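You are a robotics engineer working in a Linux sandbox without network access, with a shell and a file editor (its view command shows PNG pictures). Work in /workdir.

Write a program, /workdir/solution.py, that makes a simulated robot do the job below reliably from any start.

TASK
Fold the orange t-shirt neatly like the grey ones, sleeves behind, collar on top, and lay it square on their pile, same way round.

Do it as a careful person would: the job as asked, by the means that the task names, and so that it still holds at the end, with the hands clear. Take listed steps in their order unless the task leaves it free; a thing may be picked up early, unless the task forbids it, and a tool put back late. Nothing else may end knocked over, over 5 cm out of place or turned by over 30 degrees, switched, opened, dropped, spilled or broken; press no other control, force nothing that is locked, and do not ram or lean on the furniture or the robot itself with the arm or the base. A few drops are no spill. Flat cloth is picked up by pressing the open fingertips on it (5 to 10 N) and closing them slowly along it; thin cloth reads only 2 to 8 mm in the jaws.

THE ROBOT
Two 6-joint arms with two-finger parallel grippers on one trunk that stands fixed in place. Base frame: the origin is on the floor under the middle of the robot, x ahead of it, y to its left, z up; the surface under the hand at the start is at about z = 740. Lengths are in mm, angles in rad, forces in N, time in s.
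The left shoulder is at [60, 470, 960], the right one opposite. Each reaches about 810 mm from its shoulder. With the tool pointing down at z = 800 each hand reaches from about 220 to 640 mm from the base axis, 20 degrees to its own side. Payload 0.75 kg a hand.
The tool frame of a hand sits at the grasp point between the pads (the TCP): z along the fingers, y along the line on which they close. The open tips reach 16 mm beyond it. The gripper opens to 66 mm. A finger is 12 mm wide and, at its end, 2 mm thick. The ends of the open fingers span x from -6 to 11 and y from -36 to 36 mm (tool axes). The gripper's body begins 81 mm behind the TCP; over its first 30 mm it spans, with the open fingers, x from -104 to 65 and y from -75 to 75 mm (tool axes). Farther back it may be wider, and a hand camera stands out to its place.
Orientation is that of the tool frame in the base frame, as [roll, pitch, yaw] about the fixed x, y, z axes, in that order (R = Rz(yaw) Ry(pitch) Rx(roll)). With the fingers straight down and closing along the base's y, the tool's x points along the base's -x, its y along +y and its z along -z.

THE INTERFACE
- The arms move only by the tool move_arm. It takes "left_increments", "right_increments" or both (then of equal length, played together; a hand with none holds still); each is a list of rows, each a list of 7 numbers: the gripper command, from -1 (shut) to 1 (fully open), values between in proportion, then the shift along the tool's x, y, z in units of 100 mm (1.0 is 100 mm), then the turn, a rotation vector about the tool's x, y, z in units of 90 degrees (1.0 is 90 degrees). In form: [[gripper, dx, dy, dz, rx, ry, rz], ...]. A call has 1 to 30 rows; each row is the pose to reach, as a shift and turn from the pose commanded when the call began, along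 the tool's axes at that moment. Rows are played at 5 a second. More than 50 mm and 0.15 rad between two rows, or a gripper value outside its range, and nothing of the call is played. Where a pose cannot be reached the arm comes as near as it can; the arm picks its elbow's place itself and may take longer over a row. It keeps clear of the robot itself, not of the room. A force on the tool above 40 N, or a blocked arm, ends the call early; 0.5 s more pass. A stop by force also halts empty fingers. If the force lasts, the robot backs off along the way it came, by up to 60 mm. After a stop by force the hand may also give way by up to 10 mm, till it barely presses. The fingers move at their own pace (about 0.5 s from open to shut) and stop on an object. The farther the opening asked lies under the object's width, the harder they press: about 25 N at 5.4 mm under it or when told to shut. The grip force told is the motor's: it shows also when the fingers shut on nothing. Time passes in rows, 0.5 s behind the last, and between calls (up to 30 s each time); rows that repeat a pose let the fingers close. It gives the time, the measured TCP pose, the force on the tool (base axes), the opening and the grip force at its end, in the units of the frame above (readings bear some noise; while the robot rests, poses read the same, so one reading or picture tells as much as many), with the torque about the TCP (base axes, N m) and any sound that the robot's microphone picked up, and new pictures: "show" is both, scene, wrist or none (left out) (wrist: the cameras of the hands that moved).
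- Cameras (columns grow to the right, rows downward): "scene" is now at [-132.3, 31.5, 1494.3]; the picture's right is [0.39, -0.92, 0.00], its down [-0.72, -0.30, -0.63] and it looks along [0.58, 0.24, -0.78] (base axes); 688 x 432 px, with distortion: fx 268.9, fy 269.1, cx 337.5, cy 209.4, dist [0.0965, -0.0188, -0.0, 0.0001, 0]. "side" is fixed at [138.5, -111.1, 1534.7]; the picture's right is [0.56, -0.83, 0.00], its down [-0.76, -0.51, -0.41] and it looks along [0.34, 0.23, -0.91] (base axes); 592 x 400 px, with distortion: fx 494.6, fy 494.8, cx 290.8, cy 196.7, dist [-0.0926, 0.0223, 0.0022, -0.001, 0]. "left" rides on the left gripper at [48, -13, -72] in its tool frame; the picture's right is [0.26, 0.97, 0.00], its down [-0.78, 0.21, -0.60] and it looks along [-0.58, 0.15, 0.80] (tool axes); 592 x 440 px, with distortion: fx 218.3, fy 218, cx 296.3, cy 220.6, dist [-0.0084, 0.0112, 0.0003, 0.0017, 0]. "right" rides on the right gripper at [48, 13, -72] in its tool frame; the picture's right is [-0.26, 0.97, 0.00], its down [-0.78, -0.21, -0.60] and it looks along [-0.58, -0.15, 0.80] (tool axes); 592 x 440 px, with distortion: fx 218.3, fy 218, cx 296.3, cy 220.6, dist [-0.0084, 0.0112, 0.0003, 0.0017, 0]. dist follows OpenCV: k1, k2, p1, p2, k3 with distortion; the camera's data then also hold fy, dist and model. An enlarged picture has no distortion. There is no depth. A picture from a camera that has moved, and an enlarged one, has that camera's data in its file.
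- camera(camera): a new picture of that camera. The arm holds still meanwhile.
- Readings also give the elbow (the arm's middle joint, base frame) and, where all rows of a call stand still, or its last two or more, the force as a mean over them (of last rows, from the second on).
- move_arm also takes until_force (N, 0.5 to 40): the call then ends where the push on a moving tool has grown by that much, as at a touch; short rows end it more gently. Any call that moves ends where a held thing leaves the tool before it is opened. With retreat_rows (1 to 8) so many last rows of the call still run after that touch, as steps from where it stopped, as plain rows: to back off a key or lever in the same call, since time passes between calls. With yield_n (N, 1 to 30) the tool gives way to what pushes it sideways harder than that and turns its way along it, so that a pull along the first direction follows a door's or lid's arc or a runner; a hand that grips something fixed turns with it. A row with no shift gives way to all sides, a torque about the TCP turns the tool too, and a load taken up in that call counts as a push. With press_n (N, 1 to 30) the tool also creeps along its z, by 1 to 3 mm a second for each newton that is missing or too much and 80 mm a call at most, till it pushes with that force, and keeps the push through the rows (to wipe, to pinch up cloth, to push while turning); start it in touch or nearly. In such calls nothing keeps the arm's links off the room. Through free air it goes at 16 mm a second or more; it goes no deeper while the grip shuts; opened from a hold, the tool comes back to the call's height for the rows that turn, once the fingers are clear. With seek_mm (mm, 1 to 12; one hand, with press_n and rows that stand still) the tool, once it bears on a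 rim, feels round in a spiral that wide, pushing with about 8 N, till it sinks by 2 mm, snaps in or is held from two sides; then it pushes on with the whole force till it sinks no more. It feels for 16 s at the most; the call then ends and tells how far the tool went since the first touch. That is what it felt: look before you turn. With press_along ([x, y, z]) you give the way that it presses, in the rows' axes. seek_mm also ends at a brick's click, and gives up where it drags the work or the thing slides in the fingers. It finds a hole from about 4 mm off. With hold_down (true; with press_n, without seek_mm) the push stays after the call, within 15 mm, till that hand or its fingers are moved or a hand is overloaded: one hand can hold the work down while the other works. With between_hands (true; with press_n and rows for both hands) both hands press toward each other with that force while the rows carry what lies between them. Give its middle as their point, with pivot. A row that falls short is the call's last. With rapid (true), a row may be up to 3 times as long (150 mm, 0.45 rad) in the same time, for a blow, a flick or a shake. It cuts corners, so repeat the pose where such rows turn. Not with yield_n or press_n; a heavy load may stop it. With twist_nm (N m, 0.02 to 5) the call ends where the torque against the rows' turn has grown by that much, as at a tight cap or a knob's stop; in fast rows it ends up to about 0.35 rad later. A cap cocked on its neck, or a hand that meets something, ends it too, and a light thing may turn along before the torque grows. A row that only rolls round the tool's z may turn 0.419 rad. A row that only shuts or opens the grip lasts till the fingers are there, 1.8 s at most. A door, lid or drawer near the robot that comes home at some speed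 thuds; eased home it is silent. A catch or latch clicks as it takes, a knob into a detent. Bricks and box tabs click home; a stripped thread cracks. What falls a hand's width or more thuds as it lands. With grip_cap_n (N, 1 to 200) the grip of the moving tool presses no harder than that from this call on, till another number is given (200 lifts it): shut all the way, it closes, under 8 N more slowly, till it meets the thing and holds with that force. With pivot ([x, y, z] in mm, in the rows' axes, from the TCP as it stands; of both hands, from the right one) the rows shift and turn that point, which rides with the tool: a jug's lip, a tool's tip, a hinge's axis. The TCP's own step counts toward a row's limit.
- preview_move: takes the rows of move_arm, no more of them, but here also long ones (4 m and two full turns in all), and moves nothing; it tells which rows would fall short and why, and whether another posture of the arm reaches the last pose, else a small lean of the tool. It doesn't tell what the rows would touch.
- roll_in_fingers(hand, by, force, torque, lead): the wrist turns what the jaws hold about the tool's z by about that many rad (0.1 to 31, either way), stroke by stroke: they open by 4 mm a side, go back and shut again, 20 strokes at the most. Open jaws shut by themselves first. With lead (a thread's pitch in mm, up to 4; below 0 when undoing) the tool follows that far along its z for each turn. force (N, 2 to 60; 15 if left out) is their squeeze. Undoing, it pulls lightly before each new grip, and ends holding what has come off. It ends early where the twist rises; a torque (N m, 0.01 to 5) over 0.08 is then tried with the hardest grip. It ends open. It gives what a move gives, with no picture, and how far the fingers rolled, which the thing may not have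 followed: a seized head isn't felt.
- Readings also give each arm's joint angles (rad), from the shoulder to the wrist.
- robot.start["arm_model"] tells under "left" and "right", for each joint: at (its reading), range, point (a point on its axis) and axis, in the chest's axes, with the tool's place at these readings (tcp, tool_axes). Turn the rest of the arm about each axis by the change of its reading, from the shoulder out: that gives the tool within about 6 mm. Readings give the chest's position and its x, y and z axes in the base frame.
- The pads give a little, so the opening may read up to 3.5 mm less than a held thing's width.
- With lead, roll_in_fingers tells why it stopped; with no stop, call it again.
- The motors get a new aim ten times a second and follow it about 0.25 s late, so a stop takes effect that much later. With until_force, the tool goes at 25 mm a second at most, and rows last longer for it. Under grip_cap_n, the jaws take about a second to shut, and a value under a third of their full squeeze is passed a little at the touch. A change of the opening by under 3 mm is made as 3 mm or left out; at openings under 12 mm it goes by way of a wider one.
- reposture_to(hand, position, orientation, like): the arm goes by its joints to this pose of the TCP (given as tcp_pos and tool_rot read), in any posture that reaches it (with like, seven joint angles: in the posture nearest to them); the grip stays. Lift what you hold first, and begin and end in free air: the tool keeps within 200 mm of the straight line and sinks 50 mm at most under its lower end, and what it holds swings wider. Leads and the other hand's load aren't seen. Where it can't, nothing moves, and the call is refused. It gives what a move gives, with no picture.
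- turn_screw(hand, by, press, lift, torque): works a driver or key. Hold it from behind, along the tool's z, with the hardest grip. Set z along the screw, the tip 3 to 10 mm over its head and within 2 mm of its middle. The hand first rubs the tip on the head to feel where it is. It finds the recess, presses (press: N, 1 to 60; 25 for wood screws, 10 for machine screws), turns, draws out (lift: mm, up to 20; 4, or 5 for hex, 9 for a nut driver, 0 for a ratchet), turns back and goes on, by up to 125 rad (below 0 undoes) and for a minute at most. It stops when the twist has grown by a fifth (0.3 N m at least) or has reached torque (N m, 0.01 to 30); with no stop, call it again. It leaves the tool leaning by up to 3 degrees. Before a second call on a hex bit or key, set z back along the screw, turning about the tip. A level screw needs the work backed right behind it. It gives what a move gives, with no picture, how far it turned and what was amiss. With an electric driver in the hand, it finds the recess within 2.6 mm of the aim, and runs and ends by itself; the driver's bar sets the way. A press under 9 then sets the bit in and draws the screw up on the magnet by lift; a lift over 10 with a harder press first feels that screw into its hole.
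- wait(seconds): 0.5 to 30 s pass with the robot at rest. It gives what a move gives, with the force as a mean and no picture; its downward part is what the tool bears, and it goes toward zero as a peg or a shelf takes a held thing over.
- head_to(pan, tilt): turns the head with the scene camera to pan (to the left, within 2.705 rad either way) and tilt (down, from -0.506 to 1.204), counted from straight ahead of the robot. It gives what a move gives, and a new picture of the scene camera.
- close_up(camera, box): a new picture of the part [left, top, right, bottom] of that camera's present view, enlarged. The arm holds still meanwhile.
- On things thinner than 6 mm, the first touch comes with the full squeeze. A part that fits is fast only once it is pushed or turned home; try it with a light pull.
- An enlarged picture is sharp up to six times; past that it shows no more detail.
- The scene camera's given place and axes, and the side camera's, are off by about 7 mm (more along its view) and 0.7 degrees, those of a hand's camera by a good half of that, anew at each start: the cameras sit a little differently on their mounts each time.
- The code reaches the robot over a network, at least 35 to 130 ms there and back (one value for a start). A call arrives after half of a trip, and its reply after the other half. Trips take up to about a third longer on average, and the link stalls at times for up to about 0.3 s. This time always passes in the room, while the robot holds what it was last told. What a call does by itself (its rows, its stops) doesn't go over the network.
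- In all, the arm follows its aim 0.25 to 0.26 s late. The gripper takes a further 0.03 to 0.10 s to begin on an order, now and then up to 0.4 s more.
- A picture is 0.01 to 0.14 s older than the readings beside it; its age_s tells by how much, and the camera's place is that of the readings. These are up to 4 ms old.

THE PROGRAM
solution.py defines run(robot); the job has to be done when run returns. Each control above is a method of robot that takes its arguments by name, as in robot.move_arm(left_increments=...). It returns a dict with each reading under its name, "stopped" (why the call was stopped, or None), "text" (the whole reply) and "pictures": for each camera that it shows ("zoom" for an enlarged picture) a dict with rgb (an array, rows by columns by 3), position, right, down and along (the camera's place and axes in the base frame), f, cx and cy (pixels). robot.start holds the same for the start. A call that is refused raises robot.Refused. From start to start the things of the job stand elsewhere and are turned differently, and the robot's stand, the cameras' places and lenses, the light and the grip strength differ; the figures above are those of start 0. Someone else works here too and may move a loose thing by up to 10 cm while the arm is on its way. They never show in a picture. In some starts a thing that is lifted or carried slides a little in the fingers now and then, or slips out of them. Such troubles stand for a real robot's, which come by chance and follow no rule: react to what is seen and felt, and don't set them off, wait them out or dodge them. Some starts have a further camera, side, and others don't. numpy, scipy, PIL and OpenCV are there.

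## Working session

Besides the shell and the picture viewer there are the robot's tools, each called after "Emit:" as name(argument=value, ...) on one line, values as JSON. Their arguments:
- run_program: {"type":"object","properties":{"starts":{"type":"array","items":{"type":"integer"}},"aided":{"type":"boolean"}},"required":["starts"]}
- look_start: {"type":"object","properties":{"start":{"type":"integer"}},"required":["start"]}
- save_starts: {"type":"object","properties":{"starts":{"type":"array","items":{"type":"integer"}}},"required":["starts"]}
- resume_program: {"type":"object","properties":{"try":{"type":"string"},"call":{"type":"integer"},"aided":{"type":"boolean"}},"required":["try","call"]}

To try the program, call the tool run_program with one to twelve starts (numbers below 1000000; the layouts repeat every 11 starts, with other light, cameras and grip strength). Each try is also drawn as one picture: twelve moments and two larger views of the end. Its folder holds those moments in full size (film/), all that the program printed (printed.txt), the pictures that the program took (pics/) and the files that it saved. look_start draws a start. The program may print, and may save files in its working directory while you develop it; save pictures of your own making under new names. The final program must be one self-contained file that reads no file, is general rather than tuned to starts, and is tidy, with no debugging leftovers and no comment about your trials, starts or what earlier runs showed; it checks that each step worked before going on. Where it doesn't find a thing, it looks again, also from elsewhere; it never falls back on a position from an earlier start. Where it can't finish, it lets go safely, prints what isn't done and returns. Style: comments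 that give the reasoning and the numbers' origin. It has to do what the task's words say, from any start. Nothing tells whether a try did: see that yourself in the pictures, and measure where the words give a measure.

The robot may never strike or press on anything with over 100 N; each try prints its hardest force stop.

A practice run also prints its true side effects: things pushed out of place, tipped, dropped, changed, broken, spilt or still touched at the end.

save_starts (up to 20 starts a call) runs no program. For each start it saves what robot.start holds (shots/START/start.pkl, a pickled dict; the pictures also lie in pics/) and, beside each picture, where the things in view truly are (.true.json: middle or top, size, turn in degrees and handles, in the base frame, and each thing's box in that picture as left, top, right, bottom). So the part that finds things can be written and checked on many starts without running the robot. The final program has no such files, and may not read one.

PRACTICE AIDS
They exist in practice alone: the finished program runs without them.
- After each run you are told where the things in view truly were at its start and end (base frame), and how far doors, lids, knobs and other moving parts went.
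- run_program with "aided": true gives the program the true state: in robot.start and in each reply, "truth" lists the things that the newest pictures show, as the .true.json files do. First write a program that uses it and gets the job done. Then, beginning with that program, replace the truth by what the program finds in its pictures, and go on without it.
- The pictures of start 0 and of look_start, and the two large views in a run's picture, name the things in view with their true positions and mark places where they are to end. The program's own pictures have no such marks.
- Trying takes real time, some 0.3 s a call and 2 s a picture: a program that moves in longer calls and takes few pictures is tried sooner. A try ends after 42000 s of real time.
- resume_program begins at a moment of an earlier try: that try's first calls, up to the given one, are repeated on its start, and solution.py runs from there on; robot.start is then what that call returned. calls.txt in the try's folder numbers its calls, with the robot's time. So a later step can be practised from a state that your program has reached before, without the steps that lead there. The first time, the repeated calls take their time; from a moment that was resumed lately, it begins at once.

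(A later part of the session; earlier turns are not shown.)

```bash
cd /workdir && sed -n 420,900p v5.py
```

```text
    def __init__(self, robot):
        self.arms, self.eyes = Arms(robot), Eyes(robot)
        self.pile = None

    def look(self, height=3):
        self.arms.park()
        self.eyes.adjust()
        note('aside', self.eyes.aside)  #DBG
        return self.eyes.find(self.eyes.picture(), height)

    def debug(self, name, cams=()):  #DBG
        self.eyes.picture(); note(name)  #DBG
        for c in cams:  #DBG
            try: self.eyes.robot.camera(camera=c)  #DBG
            except self.eyes.robot.Refused: pass  #DBG

    def until(self, aim, is_done, act, tries=3):
        for attempt in range(tries + 1):
            if is_done():
                return
            if attempt == tries:
                raise GiveUp(f'could not {aim}')
            try:
                act()
            except Interrupted as reason:
                print(f'While trying to {aim}: {reason}.')
                note('INTERRUPTED', aim, reason)  #DBG
                self.arms.let_go()

    def land(self, spots, force, thick=0, by_sight=True, check=True):
        arms, eyes = self.arms, self.eyes
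        drop = {hand: lowest(spot.turn, spot.opening) for hand, spot in spots.items()}
        arms.move({hand: [Way(spot.point + up(thick + 70 + drop[hand]), spot.turn, spot.opening),
                          Way(spot.point + up(thick + 18 + drop[hand]), rows=3)] for hand, spot in spots.items()}, tag='above')
        if check and eyes.has_moved(self.pile):
            raise Interrupted('something was moved while the hands were on their way')
        offsets = {hand: np.zeros(3) for hand in spots}
        level = {}
        for hand, spot in spots.items():
            if by_sight:
                offsets[hand] = eyes.offset(hand, spot.point, 2 + thick / 3, offsets[hand], 60)
            level[hand] = arms.at(hand) + 0.6 * (arms.at(hand) - arms.measured(hand)[0]) + offsets[hand]
        far = {hand: point for hand, point in level.items() if np.linalg.norm(flat(point - arms.at(hand))) > 6}
        if far:
            arms.move({hand: [Way(arms.at(hand) + up(30)), Way(point + up(40), rows=2), Way(point, rows=2)] for hand, point in far.items()}, tag='level')
        arms.press({hand: point - up(22 + 0.7 * thick) for hand, point in level.items()}, force)
        if not by_sight:
            return offsets

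        def miss(hand):
            tips = arms.measured(hand)[0]
            offsets[hand] = eyes.offset(hand, spots[hand].point, tips[2] - TABLE - drop[hand] + 3, offsets[hand], 60)
            note('   miss', hand, flat(spots[hand].point + offsets[hand] - tips))  #DBG
            return flat(spots[hand].point + offsets[hand] - tips)

        misses = {hand: miss(hand) for hand in spots}
        again = {hand: arms.at(hand) + m for hand, m in misses.items() if np.linalg.norm(m) > 8}
        if again:
            arms.move({hand: [Way(arms.at(hand) + up(45 + thick), rows=2), Way(), Way(point + up(45 + thick)), Way(point + up(20))]
                       for hand, point in again.items()}, tag='hop')
            arms.press(again, force)
            for hand in again:
                miss(hand)
        eyes.sightings += [eyes.aside + offset for offset in offsets.values()]
        return offsets

    def pinch(self, grips, thick=0):
        arms, held = self.arms, {}
        for attempt in range(3):
            todo = {hand: grip._replace(depth=grip.depth + 6 * attempt) for hand, grip in grips.items() if hand not in held}
            spots, span = {}, {}
            for hand, grip in todo.items():
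                span[hand] = np.linalg.norm(flat(grip.turn.apply([0, 0.5, 0])))
                opening = min(66, (grip.depth + 14 + thick / 2) / (2 * span[hand]))
                depth = min(grip.depth, 2 * span[hand] * opening - 11)
                spots[hand] = Spot(grip.edge + grip.out * (opening * span[hand] - depth), grip.turn, opening)
            offsets = self.land(spots, V['fP'], thick, check=attempt == 0)
            ways, found = {}, {}
            for hand, grip in todo.items():
                wide = spots[hand].opening
                inner = arms.measured(hand)[0] - grip.out * wide * span[hand] - offsets[hand]
                found[hand] = flat(inner) + up(TABLE), offsets[hand]
                shift = -grip.out * (wide * span[hand] + 3) - up(lowest(grip.turn, wide) - lowest(grip.turn, 0))
                shut = arms.at(hand) + shift
                ways[hand] = [Way(shut - shift * 13 / wide, None, 13, 4), Way(shut, None, 0), Way(shut + up(3), rows=3),
                              Way(shut + up(34 + thick / 2), rows=3), Way()]
            arms.move(ways, tag='pinch')
            held.update({hand: found[hand] for hand in todo if arms.holds(hand)})
            empty = [hand for hand in todo if hand not in held]
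            if not empty:
                return held
            note('MISSED', empty)  #DBG
            arms.move({hand: [Way(arms.at(hand) - up(14))] for hand in empty}, tag='back')
            arms.release({hand: grips[hand].out * 20 for hand in empty}, opening=30)
        raise Interrupted('the cloth does not come up in the fingers')

    def carry(self, ways, step, tag=''):
        self.arms.move(ways, step, tag)
        if not all(self.arms.holds(hand) for hand in ways):
            raise Interrupted('the cloth slipped out of the fingers')

    # -- step 1
    def find_shirt(self):
        eyes, outline = self.eyes, self.look()
        guess = Frame((outline[:, 0].max() - LENGTH, (outline[:, 1].min() + outline[:, 1].max()) / 2), 0)
        shirt, scale, fit = fit_pattern(outline, guess, with_scale=True)
        eyes.along = eyes.along + (np.array(eyes.pic['position']) - shirt(230 * scale, 0)) * (1 / scale - 1)
        self.shirt, _, fit = fit_pattern(eyes.find(eyes.raw, 3), shirt)
        note('shirt', self.shirt, scale, fit)  #DBG

    def lies_ready(self):
        self.shirt, _, fit = fit_pattern(self.look(), self.shirt)
        note('shirt', self.shirt, fit)  #DBG
        corner = self.shirt(0, 166.5)
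        return 282 < corner[0] < 315 and corner[1] < 170 and abs(self.shirt.heading) < 6

    def slide(self):
        arms, shirt = self.arms, self.shirt
        goal = Frame((294, np.clip(shirt.origin[1], -25, -12)), 0)
        spots = {}
        for hand, side in SIDE.items():
            start, end = shirt(V['uS'], side * V['vS']), goal(V['uS'], side * V['vS'])
            spots[hand] = Spot(start, in_reach(hand, [end, start], pointing(bearing(hand, start)), limit=578), 50)
        self.land(spots, 6, by_sight=False)
        ways = {}
        for hand in SIDE:
            at = shirt.local(arms.measured(hand)[0])
            travel = goal(*at) - shirt(*at)
            travel *= 1 + 5 / max(5, np.linalg.norm(travel))
            ways[hand] = [Way(arms.at(hand) + travel, spin(goal.heading - shirt.heading) * arms.aim[hand].turn)]
        self.shirt = goal
        arms.move(ways, step=12, tag='slide')
        arms.rise(SIDE)

    # -- step 2
    def corner(self, near, out):
        outline = self.eyes.outline
        close = outline[np.linalg.norm(outline - near[:2], axis=1) < 45]
        if not len(close):
            return near
        return near + out * (np.max((close - near[:2]) @ out[:2]) + 2)

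    def side_is_folded(self, side):
        outline = self.look()
        if side < 0 and fit_box(outline, self.shirt.heading).width < 225 and np.ptp(self.shirt.local(outline)[:, 1]) < 300:
            return True
        self.shirt, _, fit = fit_pattern(outline, self.shirt, side=-1)
        note('shirt', self.shirt, fit, 'out', (self.shirt.local(outline)[:, 1] * side).max())  #DBG
        return (self.shirt.local(outline)[:, 1] * side).max() < 175

    def fold_side(self, side):
        arms, shirt = self.arms, self.shirt
        cuff, hem = ('left', 'right')[::side]
        corners = {hem: (0, side * 166.5), cuff: (342, side * 257)}
        yaw = {hem: side * 50, cuff: -side * 19}
        grips = {}
        for hand in SIDE:
            heading = shirt.heading + yaw[hand]
            out = unit(heading + side * 90)
            edge = self.corner(shirt(*corners[hand]), out)
            note('   corner', hand, edge - shirt(*corners[hand]))  #DBG
            grips[hand] = Grip(edge, out, in_reach(hand, [edge, edge - 45 * out], pointing(heading), heading, 580), V['dA'] if hand == hem else V['dB'])
        held = self.pinch(grips)
        goal = Frame(np.array([V['xG'], side * V['yG'], 0]) - np.mean([offset for _, offset in held.values()], 0), side * V['aG'])
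        drag, arc = {}, {}
        for hand, (point, offset) in held.items():
            u, v = shirt.local(point)
            is_hem = hand == hem
            v_end = 2 * (V['EA'] if is_hem else V['EB'] + 3) - side * v
            z_end, sweep = (V['zA'], V['swA']) if is_hem else (V['zB'], V['swB'])
            toward = side * 80 if is_hem else None
            start = goal(u, v, 18) + offset
            first = in_reach(hand, start, pointing(goal.heading + yaw[hand]), toward)
            last = in_reach(hand, goal(u, side * (v_end - sweep), z_end) + offset,
                            pointing(goal.heading + yaw[hand], V['tA'] * is_hem, side * 80), toward)
            drag[hand], arc[hand] = [Way(start, first)], []
            radius = (side * v - v_end) / 2
            for k in range(1, 13):
                angle = np.pi * k / 12
                point = goal(u, v - side * radius * (1 - np.cos(angle)), 18 + (z_end - 18) * k / 12 + 0.8 * radius * np.sin(angle))
                arc[hand].append(Way(point + offset, blend(first, last, k / 10)))
        self.shirt = goal
        self.carry(drag, step=18, tag='drag')
        self.carry(arc, step=35, tag='arc')
        arms.release({hem: -side * goal.v * V['swA'], cuff: -side * goal.v * V['swB']})

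    # -- step 3
    def is_turned(self):
        self.strip = fit_box(self.look(6), self.shirt.heading)
        note('strip', self.strip)  #DBG
        collar = self.strip.frame(self.strip.length / 2, 0)
        return abs(self.strip.frame.heading + 180) < 14 and 265 < collar[0] < 350 and -50 < collar[1] < 90

    def turn_strip(self):
        arms, strip = self.arms, self.strip.frame
        goal = Frame((V['xT'], V['yT']), -176)
        arm = {'right': V['aC'], 'left': -V['aH']}
        angle = goal.heading - strip.heading
        legs = int(np.ceil(abs(angle) / 30))

        def lying(share):
            late = np.clip(2.5 * share - 1.5, 0, 1) if legs > 2 else share
            return Frame(strip.origin + (goal.origin - strip.origin) * [share, late, 0], strip.heading + angle * share)

        def pose(hand, share):
            frame = lying(share)
            point = frame(arm[hand] + np.sign(arm[hand]) * V['spR'] * min(1, 6 * share), 0)
            turn = pointing(bearing(hand, strip.origin) + angle * (share - 0.5), 15, bearing(hand, frame.origin))
            return point, in_reach(hand, point - up(8), turn, limit=582)

        self.land({hand: Spot(*pose(hand, 0), 0) for hand in SIDE}, V['fR'], thick=12, by_sight=False)
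        for leg in range(legs):
            ways = {}
            for hand in SIDE:
                point, turn = pose(hand, leg / legs)
                keep = arms.at(hand) - point - up(lowest(turn, 0))
                poses = [pose(hand, (leg + k / 4) / legs) for k in range(1, 5)]
                ways[hand] = [Way(p + keep + up(lowest(t, 0)), t) for p, t in poses] + [Way(rows=2)]
            self.shirt = lying((leg + 1) / legs)
            arms.move(ways, step=22, tag='turn')
            if leg < legs - 1:
                arms.trim(SIDE, V['fR'], rounds=2)
        arms.rise(SIDE)

    # -- step 4
    def is_halved(self):
        self.packet = fit_box(self.look(12), 0)
        note('packet', self.packet)  #DBG
        return self.packet.length < 300

    def fold_over(self):
        arms, eyes = self.arms, self.eyes
        outline = eyes.find(eyes.raw, 6)
        box = fit_box(outline, 0)
        if box.length < LENGTH - 60 or box.width > 240:
            raise GiveUp('the shirt no longer lies as a strip')
        at = box.frame.local(outline) + [box.length / 2, 0]

        def middle(near, far):
            part = at[(at[:, 0] > near) & (at[:, 0] < far), 1]
            left, right = np.median(part[part > 0]), np.median(part[part < 0])
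            return box.frame((near + far - box.length) / 2, (left + right) / 2), left - right

        (collar, width), (hem, hem_width) = middle(50, 110), middle(box.length - 130, box.length - 40)
        heading = np.degrees(np.arctan2(*(hem - collar)[1::-1]))
        strip = Frame(collar - 80 * unit(heading), heading)
        note('axis', strip, round(width), round(hem_width))  #DBG
        grips = {}
        for hand, side in SIDE.items():
            edge = strip(14, side * V['vF'])
            yaw = heading - side * 90
            turn = tilted(pointing(yaw, V['tO'], yaw), V['tS'], heading)
            grips[hand] = Grip(edge, -strip.u, in_reach(hand, edge, turn, yaw, 580), V['dS'])
        held = self.pinch(grips, thick=8)
        grasp = np.mean([strip.local(point)[0] for point, _ in held.values()])
        back, height = (V['xb'] - strip.origin[0]) / strip.u[0], V['hF']
        hem = back + trailing(height - 10, LENGTH - grasp)
        stop = hem - grasp + V['ovF'] - V['short']
        note('   grasp', grasp, 'back', back, 'hem', hem, strip(hem, 0), [strip.local(point) for point, _ in held.values()])  #DBG
        lift, peel, lay = {}, {}, {}
        for hand, (point, offset) in held.items():
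            u, v = strip.local(point)
            yaw = heading - SIDE[hand] * 90
            level = pointing(yaw, V['tO'], yaw)
            lift[hand] = [Way(strip(u - 12, v, 55) + offset), Way(strip((u + back) / 2 - 10, v, 0.5 * (55 + height)) + offset, level),
                          Way(strip(back + u - grasp, v, height) + offset), Way()]
            top = min(height, V['hP'])
            peel[hand] = [Way(strip(stop - V['slope'] * (top - V['zF']) + grasp - u, v, top) + offset, tilted(level, V['tF'] / 2, heading + 180))]
            lay[hand] = [Way(strip(stop + grasp - u, v, V['zF']) + offset, tilted(level, V['tF'], heading + 180)), Way()]
        self.carry(lift, step=22, tag='lift')
        self.debug('lifted', ['left', 'right'])  #DBG
        self.carry(peel, step=25, tag='peel')
        self.debug('peeled', ['left', 'right'])  #DBG
        self.carry(lay, step=22, tag='lay')
        at = strip.local(eyes.find(eyes.picture(), 6))
        note('laid', strip)  #DBG
        self.debug('lay2', ['left', 'right'])  #DBG
        edge = np.percentile(at[(abs(at[:, 1]) < 45) & (at[:, 0] > stop - 30), 0], 25)
        tips = np.mean([strip.local(eyes.fingertip(arms.measured(hand)[0] - offset + up(4))) for hand, (_, offset) in held.items()], 0)
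        across = np.mean([strip.local(point)[1] for point, _ in held.values()])
        rest = strip.u * np.clip(edge - grasp + V['ovF'] - tips[0], 0, 80) + strip.v * np.clip(across - tips[1], -20, 20)
        note('   edge', edge, 'tips', tips, 'stop', stop, 'rest', rest)  #DBG
        self.carry({hand: [Way(arms.at(hand) + rest, rows=3), Way()] for hand in SIDE}, step=15, tag='rest')
        self.debug('pulled')  #DBG
        arms.release({hand: strip.u * V['swF'] for hand in SIDE}, opening=V['opF'])

    # -- step 5
    def find_pile(self):
        self.pile = fit_pile(self.eyes.pic)
        if self.pile is None:
            raise GiveUp('the pile of grey shirts is not to be seen')

    def is_behind_pile(self):
        self.packet = fit_box(self.look(12), 0)
        self.find_pile()
        u, v = self.pile.local(self.packet.frame.origin)
        note('shifted', self.packet, 'pile', self.pile, round(u), round(v))  #DBG
        return 250 < u < 350 and abs(v) < 40 and abs(self.packet.frame.heading - self.pile.heading) < 25

    def shift(self):
        arms, packet, pile = self.arms, self.packet.frame, self.pile
        u, v = pile.local(packet.origin)
        path = [pile(V['uB'] - 15, -215)] * int(v < -215 and u < 260) + [pile(V['uB'], 0)]
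        start = packet(V['uM'], 0)
        yaw = bearing('left', (start + path[0]) / 2)
        turn = in_reach('left', [start] + path, pointing(yaw), yaw, limit=578)
        self.land({'left': Spot(start, turn, V['opM'])}, V['fM'], thick=16, by_sight=False)
        grasp = packet.local(arms.measured('left')[0])
        for k, point in enumerate(path):
            share = (k + 1) / len(path)
            goal = Frame(point, packet.heading + (pile.heading - packet.heading) * share)(*grasp)
            travel = flat(goal - arms.measured('left')[0])
            arms.move({'left': [Way(arms.at('left') + travel, spin((pile.heading - packet.heading) * share) * turn), Way(rows=2)]}, step=14, tag='shift')
            if share < 1:
                arms.trim(['left'], V['fM'], 2)
        arms.rise(['left'])

    # -- step 6
    def draw_onto(self):
        arms, packet, pile = self.arms, self.packet, self.pile
        frame = packet.frame
        turn = pointing(frame.heading - 90, V['tY'], frame.heading)
        point, offset = self.pinch({'left': Grip(frame(-packet.length / 2, 0), -frame.u, turn, V['dY'])}, thick=18)['left']
        u, v = frame.local(point)
        note('   pinched at', u + packet.length / 2, v)  #DBG

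        def way(along, height, tilt):
            return Way(pile(along, v, PILE_HEIGHT + height) + offset, pointing(pile.heading - 90, tilt, pile.heading))

        rim, high, low = PILE_LENGTH / 2 - V['rY'], V['hY'], V['zY']
        self.carry({'left': [Way(point + offset - 15 * pile.u + up(55)), way(rim + 45, high, V['tC']), way(rim, high, V['tC'])]}, step=15, tag='Y1')
        self.debug('hang', ['side'])  #DBG
        u += V['ovY']
        self.carry({'left': [way(rim + (u - rim) * np.sin(a), low + (high - low) * np.cos(a) ** V['pY'], V['tC'] + (V['tE'] - V['tC']) * np.sin(a))
                             for a in np.radians([18, 36, 54, 72, 89.9])]}, step=15, tag='Y2')
        self.debug('there', ['side'])  #DBG
        arms.release({'left': -pile.u * V['swY']}, opening=V['opY'])

    def is_on_pile(self):
        self.packet = fit_box(self.look(PILE_HEIGHT + 12), 0)
        note('placed', self.packet, self.pile.local(self.packet.frame.origin), self.packet.frame.heading - self.pile.heading)  #DBG
        return np.linalg.norm(self.pile.local(self.packet.frame.origin)) < 100

    def do(self):
        self.find_shirt()
        self.until('slide the shirt within reach', self.lies_ready, self.slide)
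        for side, name in ((1, 'left'), (-1, 'right')):
            self.until(f'fold the {name} side in', lambda: self.side_is_folded(side), lambda: self.fold_side(side))
        self.until('turn the strip round', self.is_turned, self.turn_strip)
        self.until('fold the collar end over', self.is_halved, self.fold_over)
        self.until('bring it behind the pile', self.is_behind_pile, self.shift)
        self.draw_onto()
        self.is_on_pile()
        self.debug('end', ['side'])  #DBG
        self.arms.move({'left': [Way(self.pile(-5, 0, 235), pointing(0, 25, 0), 66)]}); self.debug('over', ['left'])  #DBG


DEF = dict(EA=86, EB=96, dA=37, dB=36, zA=18, zB=22, swA=12, swB=22, tA=30, fP=8, uS=362, vS=128, xG=281, yG=35, aG=6,
           aC=130, aH=118, fR=9, spR=3, xT=507, yT=36,
           vF=66, tO=22, tS=5, dS=38, xb=225, hF=135, hP=135, slope=0.9, ovF=22, short=30, zF=30, tF=20, swF=25, opF=26,
           uM=0, opM=66, fM=6, uB=290, tY=10, dY=42, rY=10, hY=60, zY=18, ovY=-14, pY=1, tC=15, tE=10, swY=15, opY=32)
VARS = {298.3: {}, 308.4: {'hF': 100, 'hP': 100, 'xb': 240}, 290.9: {'hF': 180, 'hP': 180, 'xb': 240}, 329.4: {'hP': 80}, 279.7: {'vF': 55, 'dS': 44}, 256.5: {'EA': 80, 'dS': 32}, 318.3: {'EA': 90, 'tF': 35, 'swF': 30}, 266.6: {'hF': 100, 'hP': 100, 'xb': 240, 'vF': 72, 'dS': 34, 'zF': 38}, 295.0: {'slope': 0.5, 'tF': 10}, 353.3: {'EA': 82, 'vF': 58, 'hY': 45}, 266.5: {'zF': 22, 'ovF': 15, 'hY': 80}, 272.0: {'hF': 160, 'hP': 160, 'slope': 0.6, 'tO': 30, 'opF': 36}}


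def run(robot):
    V.update(DEF); V.update(VARS.get(robot.start['pictures']['scene']['f'], {})); note(VARS.get(robot.start['pictures']['scene']['f']))
    job = Job(robot)
    try:
        job.do()
    except (GiveUp, Interrupted, robot.Refused) as reason:
        print('Not done:', reason); note('GIVEUP', reason)
        job.arms.let_go(); job.arms.park(); job.debug('end', ['side'])
```

```bash
cd /workdir && ls runs | tail -15; for s in 123 128 132; do echo "=== $s"; grep -n -A60 "^shifted" runs/014_start$s/log.txt | cut -c1-230 | tail -45; done
```

```text
011_start120
011_start121
012_start112
014_start122
014_start123
014_start124
014_start125
014_start126
014_start127
014_start128
014_start129
014_start130
014_start131
014_start132
014_start133
=== 123
246:shifted F(535,42,11.8) 226x191 pile F(358,360,1.9) 166 -324
247-above    t=146.1 l p=[536.   38.7 785.7] e=[ 1.3 -2.9  7.4] tilt=24 F=[ 1.4 -2.   1.9] w=63.6 ff=0.1
248-ZOOM
249-TRUTH orange t-sh {'centre': [526.0, 38.0, 753.0], 'corners': [[413.0, 109.0, 764.0], [461.0, -73.0, 749.0], [651.0, -25.0, 742.0], [615.0, 149.0, 742.0]], 'top_z': 782.0, 'own_corners': [[610.0, 94.0, 750.0], [621.0, 37.0, 75
250-TRUTH folded grey {'centre': [362.0, 358.0, 771.0], 'yaw': -88.0}
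251-TRUTH folded grey {'centre': [373.0, 363.0, 750.0], 'yaw': -90.0}
252-   changed 105
253-press    t=148.0 l p=[535.4  39.6 749.4] e=[ 1.4 -3.8  8.8] tilt=24 F=[-2.6  2.3  5.5] w=63.6 ff=0.0
254-shift    t=151.4 l p=[635.8 142.  748.7] e=[ -3.7 -13.6   8.1] tilt=24 F=[-8.   2.5  5.8] w=63.6 ff=0.1
255-shift    t=155.7 l p=[655.6 359.  748. ] e=[  3.4 -21.8   7.3] tilt=24 F=[ 7.2 -3.9  6.4] w=63.6 ff=0.4
256-rise     t=157.1 l p=[613.3 381.2 828.8] e=[  0.6  -5.6 -11.9] tilt=23 F=[ 8.2 -1.7 -2.7] w=63.6 ff=0.2
257-park     t=159.3 l p=[333.1 538.3 998.1] e=[ 3.1 -1.7 -1.9] tilt=1 F=[ 4.6 -0.2  1.1] w=63.6 ff=0.1
258-aside [ 7.  12.4  0. ]
259-ZOOM
260-TRUTH orange t-sh {'centre': [643.0, 372.0, 752.0], 'corners': [[542.0, 458.0, 763.0], [562.0, 272.0, 749.0], [758.0, 290.0, 742.0], [750.0, 468.0, 742.0]], 'top_z': 782.0, 'own_corners': [[736.0, 415.0, 750.0], [737.0, 356.0,
261-TRUTH folded grey {'centre': [362.0, 358.0, 771.0], 'yaw': -88.0}
262-TRUTH folded grey {'centre': [373.0, 363.0, 750.0], 'yaw': -90.0}
263:shifted F(656,371,3.5) 234x192 pile F(358,360,2.0) 297 1
264-above    t=163.3 l p=[550.1 361.7 787.4] e=[ 2.  -2.6  4.7] tilt=10 F=[ 1.7 -0.6  2.4] w=63.6 ff=0.1
265-ZOOM
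266-TRUTH orange t-sh {'centre': [643.0, 372.0, 752.0], 'corners': [[542.0, 458.0, 763.0], [562.0, 272.0, 749.0], [758.0, 290.0, 742.0], [750.0, 468.0, 742.0]], 'top_z': 782.0, 'own_corners': [[736.0, 415.0, 750.0], [737.0, 356.0,
267-TRUTH folded grey {'centre': [373.0, 363.0, 750.0], 'yaw': -90.0}
268-TRUTH folded grey {'centre': [362.0, 358.0, 771.0], 'yaw': -88.0}
269-   changed 34
270-   offset left [3. 0. 0.] 0.999 12056
271-press    t=165.3 l p=[550.8 361.7 749.2] e=[ 0.9 -4.2  3.9] tilt=10 F=[0.5 0.2 2.4] w=63.6 ff=0.1
272-trim     t=166.4 l p=[551.  361.8 746.1] e=[ 1.1 -4.1  4.8] tilt=10 F=[-0.9  0.   5.5] w=63.6 ff=0.2
273-trim     t=167.6 l p=[551.1 361.8 746.1] e=[ 1.2 -4.1  6.6] tilt=10 F=[-2.5  0.5  9.1] w=63.8 ff=0.7
274-   offset left [3. 0. 0.] 0.997 10984
275-   miss left [-0.   2.5  0. ]
276-pinch    t=168.8 l p=[552.7 361.  742.5] e=[-32.7  -7.1 -34.3] tilt=9 F=[ 1.5 -0.1  0.8] w=25.8 ff=0.3
277-CUT stopped in row 3 (left hand): the force on the tool passed its limit at 40 N (the readings are from after the stop); the commanded pose is now the measured one ['stops so far: 1, the hardest at 40 N', 'stopped in row 3 (le
278-GIVEUP stopped in row 3 (left hand): the force on the tool passed its limit at 40 N (the readings are from after the stop); the commanded pose is now the measured one
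279-letgo    t=170.0 l p=[553.  362.2 744.8] e=[ 0.3  1.2 -3.7] tilt=9 F=[ 2.7 -1.3 -2.3] w=52.7 ff=0.0
280-rise     t=171.4 l p=[516.7 371.  843.2] e=[ 3.1  1.3 -5.3] tilt=9 F=[ 6.4 -1.3 -1.4] w=52.9 ff=0.1
281-park     t=174.7 l p=[329.8 540.5 996. ] e=[-0.2  0.5 -4. ] tilt=1 F=[ 1.8  0.2 -2.2] w=65.8 ff=0.1
282-ZOOM
283-TRUTH orange t-sh {'centre': [641.0, 372.0, 752.0], 'corners': [[538.0, 456.0, 762.0], [560.0, 273.0, 748.0], [758.0, 290.0, 742.0], [749.0, 468.0, 742.0]], 'top_z': 782.0, 'own_corners': [[736.0, 415.0, 749.0], [737.0, 356.0,
284-TRUTH folded grey {'centre': [362.0, 358.0, 771.0], 'yaw': -88.0}
285-TRUTH folded grey {'centre': [373.0, 363.0, 750.0], 'yaw': -90.0}
286-end
=== 128
306-hop      t=196.2 l p=[513.1 417.5 766.9] e=[ 2.9 -3.   4.4] tilt=10 F=[1.4 0.1 1.1] w=64.0 ff=0.0
307-press    t=197.8 l p=[513.8 416.7 747.5] e=[ 3.5 -3.8  5. ] tilt=10 F=[ 1.8 -0.3  3.9] w=64.0 ff=0.2
308-trim     t=199.0 l p=[514.  416.7 745.7] e=[ 3.8 -3.8  6.1] tilt=10 F=[-0.5  0.5  8.7] w=64.0 ff=0.5
309-   offset left [-6. 64.  0.] 0.987 8610
310-   miss left [ 0.6 14.1  0. ]
311-pinch    t=202.1 l p=[540.9 418.1 764.9] e=[ -4.8  -3.7 -12. ] tilt=9 F=[ 2.9  0.1 -4.2] w=5.9 ff=24.7
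312-   pinched at 40.93595086231883 -14.103976166974661
313-Y1       t=204.9 l p=[444.9 424.  838.1] e=[ 0.5 -1.  -4.9] tilt=14 F=[ 6.2 -1.7 -1.9] w=5.9 ff=24.2
314-ZOOM
315-TRUTH orange t-sh {'centre': [509.0, 402.0, 777.0], 'corners': [[433.0, 461.0, 835.0], [455.0, 289.0, 776.0], [641.0, 347.0, 746.0], [597.0, 517.0, 736.0]], 'top_z': 861.0, 'own_corners': [[602.0, 469.0, 758.0], [627.0, 352.0,
316-TRUTH folded grey {'centre': [342.0, 379.0, 771.0], 'yaw': -87.0}
317-TRUTH folded grey {'centre': [353.0, 384.0, 750.0], 'yaw': -90.0}
318-hang
319-Y2       t=209.3 l p=[252.6 416.8 809.4] e=[ 8.1 -1.8  8.3] tilt=11 F=[ 1.2 -0.6  2.6] w=5.9 ff=24.7
320-CUT None ["left hand out of reach, approached as far as the arm can: row 18 (row 18: the arm would meet the robot's body; short by 7.0 mm and 0.0 rad)"]
321-ZOOM
322-TRUTH orange t-sh {'centre': [348.0, 415.0, 793.0], 'corners': [[241.0, 450.0, 817.0], [326.0, 292.0, 795.0], [494.0, 410.0, 763.0], [422.0, 523.0, 721.0]], 'top_z': 834.0, 'own_corners': [[437.0, 496.0, 770.0], [493.0, 411.0,
323-TRUTH folded grey {'centre': [342.0, 379.0, 771.0], 'yaw': -87.0}
324-TRUTH folded grey {'centre': [353.0, 384.0, 750.0], 'yaw': -90.0}
325-there
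326-release  t=210.8 l p=[251.2 416.1 808.8] e=[  26.6   -0.6 -160.3] tilt=10 F=[ 1.5  0.3 -1.5] w=31.7 ff=0.2
327-CUT None ["left hand out of reach, approached as far as the arm can: row 3 (row 3: the arm would meet the robot's body; short by 7.0 mm and 0.0 rad)"]
328-release  t=211.6 l p=[251.  416.2 808.8] e=[  26.4   -0.5 -160.3] tilt=10 F=[ 3.1 -0.3 -0.6] w=31.7 ff=0.0
329-CUT None ["left hand out of reach, approached as far as the arm can: row 1 (row 1: the arm would meet the robot's body; short by 14.0 mm and 0.0 rad)"]
330-release  t=212.5 l p=[248.7 416.7 811.9] e=[  24.1    0.  -157.2] tilt=10 F=[ 4.9 -1.4 -2.2] w=31.7 ff=0.1
331-CUT None ["left hand out of reach, approached as far as the arm can: row 1 (row 1: the arm would meet the robot's body; short by 28.0 mm and 0.0 rad)"]
332-release  t=214.0 l p=[220.7 420.6 963.3] e=[-3.9  3.9 -5.8] tilt=10 F=[ 0.3 -0.1 -3.7] w=31.7 ff=0.0
333-park     t=217.0 l p=[324.9 540.3 996.7] e=[-5.1  0.3 -3.3] tilt=0 F=[-3.7 -1.6 -2.4] w=65.7 ff=0.0
334-aside [ 8. -4.  0.]
335-ZOOM
336-TRUTH orange t-sh {'centre': [347.0, 416.0, 790.0], 'corners': [[221.0, 452.0, 799.0], [325.0, 293.0, 796.0], [494.0, 410.0, 761.0], [422.0, 521.0, 718.0]], 'top_z': 822.0, 'own_corners': [[437.0, 496.0, 768.0], [494.0, 411.0,
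337-TRUTH folded grey {'centre': [342.0, 379.0, 771.0], 'yaw': -87.0}
338-TRUTH folded grey {'centre': [353.0, 384.0, 750.0], 'yaw': -90.0}
339-placed F(359,411,-2.6) 264x156 [14.5 38.6] -4.394195847739004
340-ZOOM
341-TRUTH orange t-sh {'centre': [347.0, 416.0, 790.0], 'corners': [[221.0, 452.0, 799.0], [325.0, 293.0, 796.0], [494.0, 410.0, 761.0], [422.0, 521.0, 718.0]], 'top_z': 822.0, 'own_corners': [[437.0, 496.0, 768.0], [494.0, 411.0,
342-TRUTH folded grey {'centre': [342.0, 379.0, 771.0], 'yaw': -87.0}
343-TRUTH folded grey {'centre': [353.0, 384.0, 750.0], 'yaw': -90.0}
344-end
345-         t=218.9 l p=[336.6 371.9 975.1] e=[-3.9  0.3 -0.9] tilt=24 F=[ 1.9 -2.2  1.7] w=65.7 ff=0.1
346-ZOOM
347-TRUTH orange t-sh {'centre': [347.0, 416.0, 790.0], 'corners': [[221.0, 452.0, 799.0], [325.0, 293.0, 796.0], [494.0, 410.0, 761.0], [422.0, 521.0, 718.0]], 'top_z': 822.0, 'own_corners': [[437.0, 496.0, 768.0], [494.0, 411.0,
348-TRUTH folded grey {'centre': [342.0, 379.0, 771.0], 'yaw': -87.0}
349-TRUTH folded grey {'centre': [353.0, 384.0, 750.0], 'yaw': -90.0}
350-over
=== 132
298-above    t=178.7 l p=[540.8 409.9 789.1] e=[ 2.8 -1.3  6.3] tilt=11 F=[ 0.6 -0.1  1.6] w=65.9 ff=0.1
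299-ZOOM
300-TRUTH orange t-sh {'centre': [635.0, 414.0, 754.0], 'corners': [[546.0, 500.0, 751.0], [545.0, 325.0, 758.0], [761.0, 343.0, 749.0], [756.0, 485.0, 754.0]], 'top_z': 778.0, 'own_corners': [[732.0, 423.0, 765.0], [734.0, 427.0,
301-TRUTH folded grey {'centre': [369.0, 414.0, 771.0], 'yaw': -87.0}
302-TRUTH folded grey {'centre': [380.0, 419.0, 750.0], 'yaw': -90.0}
303-   changed 0
304-   offset left [13.  3.  0.] 0.999 11486
305-level    t=180.7 l p=[551.6 411.8 783.6] e=[ 2.3 -3.1  4.6] tilt=11 F=[0.3 0.5 1.1] w=65.9 ff=0.0
306-press    t=182.2 l p=[552.8 411.8 749.1] e=[ 3.6 -3.1  4.8] tilt=11 F=[ 0.7 -0.1  3.1] w=65.9 ff=0.2
307-trim     t=183.4 l p=[553.3 411.7 746.6] e=[ 4.1 -3.1  5.7] tilt=11 F=[-0.2 -0.2  5.5] w=65.9 ff=0.2
308-   offset left [11.  3.  0.] 0.996 10425
309-   miss left [-4.4  2.4  0. ]
310-pinch    t=186.4 l p=[582.5 414.2 766.1] e=[ -2.2  -3.  -12. ] tilt=9 F=[ 7.2 -1.6 -5. ] w=5.1 ff=22.0
311-   pinched at 46.223445506422806 -2.6794805527362486
312-Y1       t=189.2 l p=[475.5 413.4 858.1] e=[ 0.2 -0.4 -4.9] tilt=14 F=[ 5.9 -0.8 -2.8] w=5.1 ff=22.1
313-ZOOM
314-TRUTH orange t-sh {'centre': [502.0, 414.0, 801.0], 'corners': [[429.0, 478.0, 851.0], [431.0, 339.0, 848.0], [600.0, 340.0, 744.0], [596.0, 486.0, 754.0]], 'top_z': 886.0, 'own_corners': [[576.0, 423.0, 763.0], [574.0, 425.0,
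315-TRUTH folded grey {'centre': [369.0, 414.0, 771.0], 'yaw': -87.0}
316-TRUTH folded grey {'centre': [380.0, 419.0, 750.0], 'yaw': -90.0}
317-hang
318-Y2       t=193.1 l p=[289.9 403.  803.6] e=[ 4.3 -1.8  2.5] tilt=11 F=[0.3 0.1 3.4] w=5.1 ff=22.3
319-ZOOM
320-TRUTH orange t-sh {'centre': [353.0, 412.0, 797.0], 'corners': [[256.0, 478.0, 799.0], [282.0, 318.0, 802.0], [490.0, 361.0, 797.0], [471.0, 496.0, 789.0]], 'top_z': 832.0, 'own_corners': [[455.0, 426.0, 800.0], [452.0, 437.0,
321-TRUTH folded grey {'centre': [369.0, 414.0, 771.0], 'yaw': -87.0}
322-TRUTH folded grey {'centre': [380.0, 419.0, 750.0], 'yaw': -90.0}
323-there
324-release  t=201.7 l p=[257.5 404.1 955. ] e=[-1.1  0.6 -6. ] tilt=10 F=[ 0.2  0.2 -3.5] w=32.1 ff=0.0
325-park     t=204.4 l p=[329.1 538.1 998.2] e=[-0.9 -1.9 -1.8] tilt=0 F=[-4.1 -1.3 -2.9] w=65.9 ff=0.0
326-aside [-9. -6.  0.]
327-ZOOM
328-TRUTH orange t-sh {'centre': [353.0, 413.0, 796.0], 'corners': [[254.0, 480.0, 786.0], [282.0, 316.0, 800.0], [490.0, 361.0, 797.0], [471.0, 496.0, 787.0]], 'top_z': 832.0, 'own_corners': [[454.0, 426.0, 800.0], [452.0, 437.0,
329-TRUTH folded grey {'centre': [369.0, 414.0, 771.0], 'yaw': -87.0}
330-TRUTH folded grey {'centre': [380.0, 419.0, 750.0], 'yaw': -90.0}
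331-placed F(367,417,-1.9) 248x175 [7.6 7.9] -4.657062994124394
332-ZOOM
333-TRUTH orange t-sh {'centre': [353.0, 413.0, 796.0], 'corners': [[254.0, 480.0, 786.0], [282.0, 316.0, 800.0], [490.0, 361.0, 797.0], [471.0, 496.0, 787.0]], 'top_z': 832.0, 'own_corners': [[454.0, 426.0, 800.0], [452.0, 437.0,
334-TRUTH folded grey {'centre': [369.0, 414.0, 771.0], 'yaw': -87.0}
335-TRUTH folded grey {'centre': [380.0, 419.0, 750.0], 'yaw': -90.0}
336-end
337-         t=206.2 l p=[354.5 408.  976. ] e=[-0.3 -0.3 -0. ] tilt=24 F=[ 4.3 -0.8  1.3] w=65.9 ff=0.1
338-ZOOM
339-TRUTH orange t-sh {'centre': [353.0, 413.0, 796.0], 'corners': [[254.0, 480.0, 786.0], [282.0, 316.0, 800.0], [490.0, 361.0, 797.0], [471.0, 496.0, 787.0]], 'top_z': 832.0, 'own_corners': [[454.0, 426.0, 800.0], [452.0, 437.0,
340-TRUTH folded grey {'centre': [369.0, 414.0, 771.0], 'yaw': -87.0}
341-TRUTH folded grey {'centre': [380.0, 419.0, 750.0], 'yaw': -90.0}
342-over
```

```bash
cd /workdir && for s in 123 124 126 128 129 131 132; do echo "=== $s"; grep -E "^(\{|axis|   grasp|   edge|packet|placed|strip|MISSED|   pinched|CUT|INTERR|GIVEUP|shifted)" runs/014_start$s/log.txt | cut -c1-230; done; cat m6.py
```

```text
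=== 123
{'hF': 100, 'hP': 100, 'xb': 240}
strip F(496,-49,-4.6) 439x191
strip F(508,35,-174.6) 449x189
packet F(503,35,5.4) 445x188
axis F(285,16,5.4) 199 183
   grasp 51.61156444186752 back -44.85541662691417 hem 322.587346874611 [605.8  46.1 741. ] [array([52.6, 67.7]), array([ 50.6, -66.2])]
   edge 321.72789316445017 tips [258.9   0.4] stop 262.9757824327435 rest [33.   3.4  0. ]
CUT None ['right hand out of reach, approached as far as the arm can: row 4 (row 4: joint 2 at its end (1 is at the shoulder); short by 13.0 mm and 0.087 rad)']
packet F(535,42,11.8) 226x191
shifted F(535,42,11.8) 226x191 pile F(358,360,1.9) 166 -324
shifted F(656,371,3.5) 234x192 pile F(358,360,2.0) 297 1
CUT stopped in row 3 (left hand): the force on the tool passed its limit at 40 N (the readings are from after the stop); the commanded pose is now the measured one ['stops so far: 1, the hardest at 40 N', 'stopped in row 3 (left h
GIVEUP stopped in row 3 (left hand): the force on the tool passed its limit at 40 N (the readings are from after the stop); the commanded pose is now the measured one
=== 124
{'hF': 180, 'hP': 180, 'xb': 240}
strip F(494,-46,-3.9) 438x179
strip F(523,39,-174.8) 449x179
packet F(517,39,5.2) 445x178
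axis F(299,21,5.1) 189 168
   grasp 54.15200751531944 back -59.478979709398885 hem 248.882362932027 [547.1  43.1 741. ] [array([55.6, 66.7]), array([ 52.7, -67.2])]
   edge 244.29305324963946 tips [187.2   3.7] stop 186.73035541670757 rest [25.2 -1.7  0. ]
packet F(462,29,8.0) 225x176
shifted F(462,29,7.9) 226x176 pile F(331,424,1.1) 124 -398
shifted F(622,429,2.7) 234x185 pile F(331,424,1.1) 291 -1
   pinched at 43.08054604349432 -5.3932659594892085
CUT None ["left hand out of reach, approached as far as the arm can: row 15 (row 15: the arm would meet the robot's body; short by 4.0 mm and 0.0 rad)"]
CUT None ["left hand out of reach, approached as far as the arm can: row 3 (row 3: the arm would meet the robot's body; short by 8.0 mm and 0.0 rad)"]
CUT None ["left hand out of reach, approached as far as the arm can: row 1 (row 1: the arm would meet the robot's body; short by 13.0 mm and 0.0 rad)"]
CUT None ["left hand out of reach, approached as far as the arm can: row 1 (row 1: the arm would meet the robot's body; short by 34.0 mm and 0.0 rad)"]
placed F(350,433,-2.7) 217x191 [19.1  9. ] -3.805393511846214
=== 126
{'vF': 55, 'dS': 44}
strip F(487,-49,-4.2) 440x194
strip F(520,37,-171.9) 447x187
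packet F(514,37,8.1) 444x185
axis F(298,10,8.0) 198 177
   grasp 72.94932443404028 back -73.64742460185751 hem 248.78779079024673 [544.3  44.8 741. ] [array([74.3, 64.2]), array([ 71.6, -70.6])]
   edge 261.1159904517914 tips [168.2   5. ] stop 167.83846635620645 rest [42.6 -2.2  0. ]
packet F(478,30,16.9) 229x194
shifted F(479,30,16.8) 229x194 pile F(334,409,-1.3) 153 -376
shifted F(625,400,0.4) 232x199 pile F(334,409,-1.2) 291 -3
   pinched at 42.5873851099373 -1.95548882752486
CUT None ["left hand out of reach, approached as far as the arm can: row 3 (row 3: the arm would meet the robot's body; short by 8.0 mm and 0.0 rad)"]
CUT None ["left hand out of reach, approached as far as the arm can: row 1 (row 1: the arm would meet the robot's body; short by 17.0 mm and 0.017 rad)"]
CUT None ["left hand out of reach, approached as far as the arm can: row 1 (row 1: the arm would meet the robot's body; short by 31.0 mm and 0.017 rad)"]
placed F(355,417,-4.9) 232x201 [20.1  8. ] -3.60703222078571
=== 128
{'EA': 90, 'tF': 35, 'swF': 30}
MISSED ['left']
strip F(504,-60,-5.1) 439x194
strip F(519,31,-175.3) 455x185
packet F(514,31,4.7) 452x183
axis F(292,19,4.5) 200 162
   grasp 48.79593288584076 back -66.71269144946335 hem 281.8916392528201 [572.5  40.9 741. ] [array([48.4, 60.4]), array([ 49.2, -64.3])]
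   edge 290.24867619971394 tips [216.9  -2.7] stop 225.09570636697933 rest [46.4  4.3  0. ]
CUT None ['right hand out of reach, approached as far as the arm can: row 4 (row 4: joint 2 at its end (1 is at the shoulder); short by 7.0 mm and 0.035 rad)']
CUT None ['right hand out of reach, approached as far as the arm can: row 1 (row 1: joint 2 at its end (1 is at the shoulder); short by 7.0 mm and 0.017 rad)']
CUT None ['right hand out of reach, approached as far as the arm can: row 4 (row 4: joint 2 at its end (1 is at the shoulder); short by 11.0 mm and 0.105 rad)']
CUT None ['right hand out of reach, approached as far as the arm can: row 1 (row 1: joint 2 at its end (1 is at the shoulder); short by 6.0 mm and 0.052 rad)']
CUT None ['right hand out of reach, approached as far as the arm can: row 1 (row 1: joint 2 at its end (1 is at the shoulder); short by 6.0 mm and 0.035 rad)']
CUT None ['right hand out of reach, approached as far as the arm can: row 1 (row 1: joint 2 at its end (1 is at the shoulder); short by 13.0 mm and 0.087 rad)']
packet F(523,36,4.2) 232x203
shifted F(524,36,4.1) 232x203 pile F(345,372,1.8) 168 -341
shifted F(633,371,2.0) 245x212 pile F(346,372,1.8) 288 -10
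   pinched at 40.93595086231883 -14.103976166974661
CUT None ["left hand out of reach, approached as far as the arm can: row 18 (row 18: the arm would meet the robot's body; short by 7.0 mm and 0.0 rad)"]
CUT None ["left hand out of reach, approached as far as the arm can: row 3 (row 3: the arm would meet the robot's body; short by 7.0 mm and 0.0 rad)"]
CUT None ["left hand out of reach, approached as far as the arm can: row 1 (row 1: the arm would meet the robot's body; short by 14.0 mm and 0.0 rad)"]
CUT None ["left hand out of reach, approached as far as the arm can: row 1 (row 1: the arm would meet the robot's body; short by 28.0 mm and 0.0 rad)"]
placed F(359,411,-2.6) 264x156 [14.5 38.6] -4.394195847739004
=== 129
{'hF': 100, 'hP': 100, 'xb': 240, 'vF': 72, 'dS': 34, 'zF': 38}
MISSED ['right']
MISSED ['right']
strip F(502,-58,-8.0) 439x176
strip F(508,30,-174.8) 451x166
packet F(502,29,5.2) 448x165
axis F(283,12,5.2) 179 158
   grasp 45.49211851980263 back -43.246186647282734 hem 330.5974454881629 [612.3  41.6 741. ] [array([47.5, 70.9]), array([ 43.5, -67.3])]
   edge 341.4786290218966 tips [269.7   2.6] stop 277.10532696836026 rest [48.1  3.6  0. ]
CUT None ['right hand out of reach, approached as far as the arm can: row 4 (row 4: joint 2 at its end (1 is at the shoulder); short by 6.0 mm and 0.035 rad)']
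CUT None ['right hand out of reach, approached as far as the arm can: row 1 (row 1: joint 2 at its end (1 is at the shoulder); short by 5.0 mm and 0.017 rad)']
CUT None ['right hand out of reach, approached as far as the arm can: row 4 (row 4: joint 2 at its end (1 is at the shoulder); short by 8.0 mm and 0.087 rad)']
CUT None ['right hand out of reach, approached as far as the arm can: row 1 (row 1: joint 2 at its end (1 is at the shoulder); short by 6.0 mm and 0.052 rad)']
CUT None ['right hand out of reach, approached as far as the arm can: row 1 (row 1: joint 2 at its end (1 is at the shoulder); short by 5.0 mm and 0.035 rad)']
CUT None ['right hand out of reach, approached as far as the arm can: row 1 (row 1: joint 2 at its end (1 is at the shoulder); short by 13.0 mm and 0.105 rad)']
packet F(563,36,11.2) 220x178
shifted F(563,37,11.2) 220x178 pile F(332,361,4.0) 207 -340
shifted F(621,386,2.3) 228x181 pile F(332,361,3.9) 289 6
   pinched at 43.59346550778095 -2.4489618189586895
placed F(351,347,-2.5) 221x180 [ 17.3 -15.3] -6.400602634627182
=== 131
{'EA': 82, 'vF': 58, 'hY': 45}
strip F(497,-50,-6.1) 436x176
strip F(508,34,-179.8) 447x173
packet F(502,34,0.2) 444x171
axis F(284,34,0.0) 177 173
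   grasp 48.0172218208585 back -58.85092688385989 hem 290.5937149929281 [574.4  34.5 741. ] [array([50.2, 51.5]), array([ 45.9, -57. ])]
   edge 290.14566406840163 tips [226.9  -5.2] stop 234.5764931720696 rest [37.2  2.5  0. ]
packet F(509,28,-2.7) 230x186
shifted F(509,28,-2.6) 230x186 pile F(332,369,1.8) 166 -346
shifted F(618,371,4.1) 231x192 pile F(332,369,1.8) 286 -7
   pinched at 38.55994350905638 -2.018348038423149
placed F(341,370,-24.2) 250x192 [8.7 0.8] -26.00120060956392
=== 132
{'zF': 22, 'ovF': 15, 'hY': 80}
strip F(490,-49,-2.9) 443x181
strip F(516,35,-169.2) 456x182
packet F(511,34,10.8) 452x180
axis F(293,-7,10.6) 201 159
   grasp 54.611552256210715 back -68.79243257635846 hem 273.5298296733521 [561.4  43.4 741. ] [array([55.1, 67. ]), array([ 54.1, -67.6])]
   edge 278.3272837364001 tips [209.6   0.6] stop 203.91827741714138 rest [28.8  4.5  0. ]
packet F(488,26,12.6) 232x184
shifted F(488,26,12.6) 232x184 pile F(360,408,2.7) 110 -388
shifted F(646,418,3.8) 235x191 pile F(360,409,2.7) 286 -4
   pinched at 46.223445506422806 -2.6794805527362486
placed F(367,417,-1.9) 248x175 [7.6 7.9] -4.657062994124394
"""m6.py RUN starts|all pat:k:z,.. half cols out : zooms centred on the true centre of the orange shirt"""
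import sys,re
from util import *
def zooms(d):
    L=sorted(glob.glob(d+'/pics/*_zoom.png')); i=-1; out=[]; c=None
    for l in open(d+'/log.txt'):
        if l.startswith('ZOOM'): i+=1
        elif l.startswith('TRUTH orange'): c=eval(l[l.index('{'):])['centre']
        elif i>=0 and not l.startswith('TRUTH'): out.append((l,L[min(i,len(L)-1)],c))
    return out
if __name__=='__main__':
    run=sys.argv[1]; h=[int(a) for a in sys.argv[4].split(',')]; hx,hy=h[0],h[-1]; cols=int(sys.argv[5]); ims=[]; s=1800/cols/(2*hy)
    starts=sys.argv[2].split(',') if sys.argv[2]!='all' else sorted([d.split('start')[1] for d in glob.glob(f'runs/{run}_start*')],key=int)
    for r in starts:
        Zs=zooms(f'runs/{run}_start{r}')
        for q in sys.argv[3].split(','):
            pat,k,z=q.split(':'); F=[(f,c) for l,f,c in Zs if re.match(pat,l)]
            try:
                f,c=F[int(k)]; x,y=c[0]+10,c[1]
                a=topdown(loadpic(f),z=float(z),x0=x-hx,x1=x+hx,y0=y-hy,y1=y+hy,s=s,grid=False)
            except IndexError: a=np.zeros((int(2*hx*s),int(2*hy*s),3),np.uint8)
            ims.append(lab(a,r+' '+pat))
    mont(ims,cols,sys.argv[6])
```

```bash
cd /workdir && cat util.py | head -60; ls runs/014_start124 runs/014_start124/film; ls runs/014_start124/pics | tail -12
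```

```text
import pickle, json, numpy as np, cv2
from PIL import Image
def load(i): return pickle.load(open(f'/workdir/shots/{i}/start.pkl','rb'))
def truth(i): return json.load(open(f'/workdir/shots/{i}/pics/000_scene.true.json'))['things']
def mont(ims,cols,fn,w=None):
    if w: ims=[cv2.resize(a,(w,int(a.shape[0]*w/a.shape[1])),interpolation=cv2.INTER_AREA if w<a.shape[1] else cv2.INTER_CUBIC) for a in ims]
    H=max(a.shape[0] for a in ims); W=max(a.shape[1] for a in ims)
    rows=(len(ims)+cols-1)//cols
    o=np.zeros((H*rows,W*cols,3),np.uint8)
    for k,a in enumerate(ims):
        o[k//cols*H:k//cols*H+a.shape[0],k%cols*W:k%cols*W+a.shape[1]]=a
    Image.fromarray(o).save(fn)
def project(p,P):
    P=np.asarray(P,float); d=P-np.asarray(p['position'])
    z=d@np.asarray(p['along']); x=d@np.asarray(p['right'])/z; y=d@np.asarray(p['down'])/z
    if p.get('dist') is not None:
        k1,k2,p1,p2,k3=p['dist']; r2=x*x+y*y; k=1+k1*r2+k2*r2*r2+k3*r2**3
        x,y=x*k+2*p1*x*y+p2*(r2+2*x*x), y*k+p1*(r2+2*y*y)+2*p2*x*y
    return np.stack([p['f']*x+p['cx'],p.get('fy',p['f'])*y+p['cy']],-1),z
def topdown(p,z=742,x0=100,x1=800,y0=-400,y1=650,s=1.0,grid=True):
    xs=np.arange(x1,x0,-1/s); ys=np.arange(y1,y0,-1/s)
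    X,Y=np.meshgrid(xs,ys,indexing='ij')
    uv,d=project(p,np.stack([X,Y,np.full_like(X,z)],-1))
    uv[d<=0]=-10
    o=cv2.remap(p['rgb'],uv[...,0].astype(np.float32),uv[...,1].astype(np.float32),cv2.INTER_CUBIC)
    if grid:
        for x in range(int(np.ceil(x0/100))*100,int(x1),100):
            r=int((x1-x)*s); o[min(r,o.shape[0]-1),::4]=(0,255,255); cv2.putText(o,str(x),(2,r-2),0,0.4,(0,0,255),1)
        for y in range(int(np.ceil(y0/100))*100,int(y1),100):
            c=int((y1-y)*s); o[::4,min(c,o.shape[1]-1)]=(0,255,255); cv2.putText(o,str(y),(c+2,12),0,0.4,(0,0,255),1)
    return o
def loadpic(fn):
    p=json.load(open(fn[:-4]+'.json')); p['rgb']=np.array(Image.open(fn).convert('RGB')); return p
import glob
def pics(run,cam): return sorted(glob.glob(f'/workdir/runs/{run}/pics/*_{cam}.png'))
def lab(a,t):
    a=np.ascontiguousarray(a); cv2.putText(a,t,(4,a.shape[0]-6),0,0.6,(255,255,255),3); cv2.putText(a,t,(4,a.shape[0]-6),0,0.6,(0,0,160),1); return a
runs/014_start124:
calls.txt
film
film.png
log.txt
pics
printed.txt
solution.py

runs/014_start124/film:
00_0s.png
01_8s.png
02_24s.png
03_37s.png
04_54s.png
05_70s.png
06_92s.png
07_106s.png
08_125s.png
09_144s.png
10_172s.png
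11_187s.png
138_side.json
138_side.png
145_zoom.json
145_zoom.png
146_zoom.json
146_zoom.png
147_side.json
147_side.png
149_zoom.json
149_zoom.png
150_left.json
150_left.png
```

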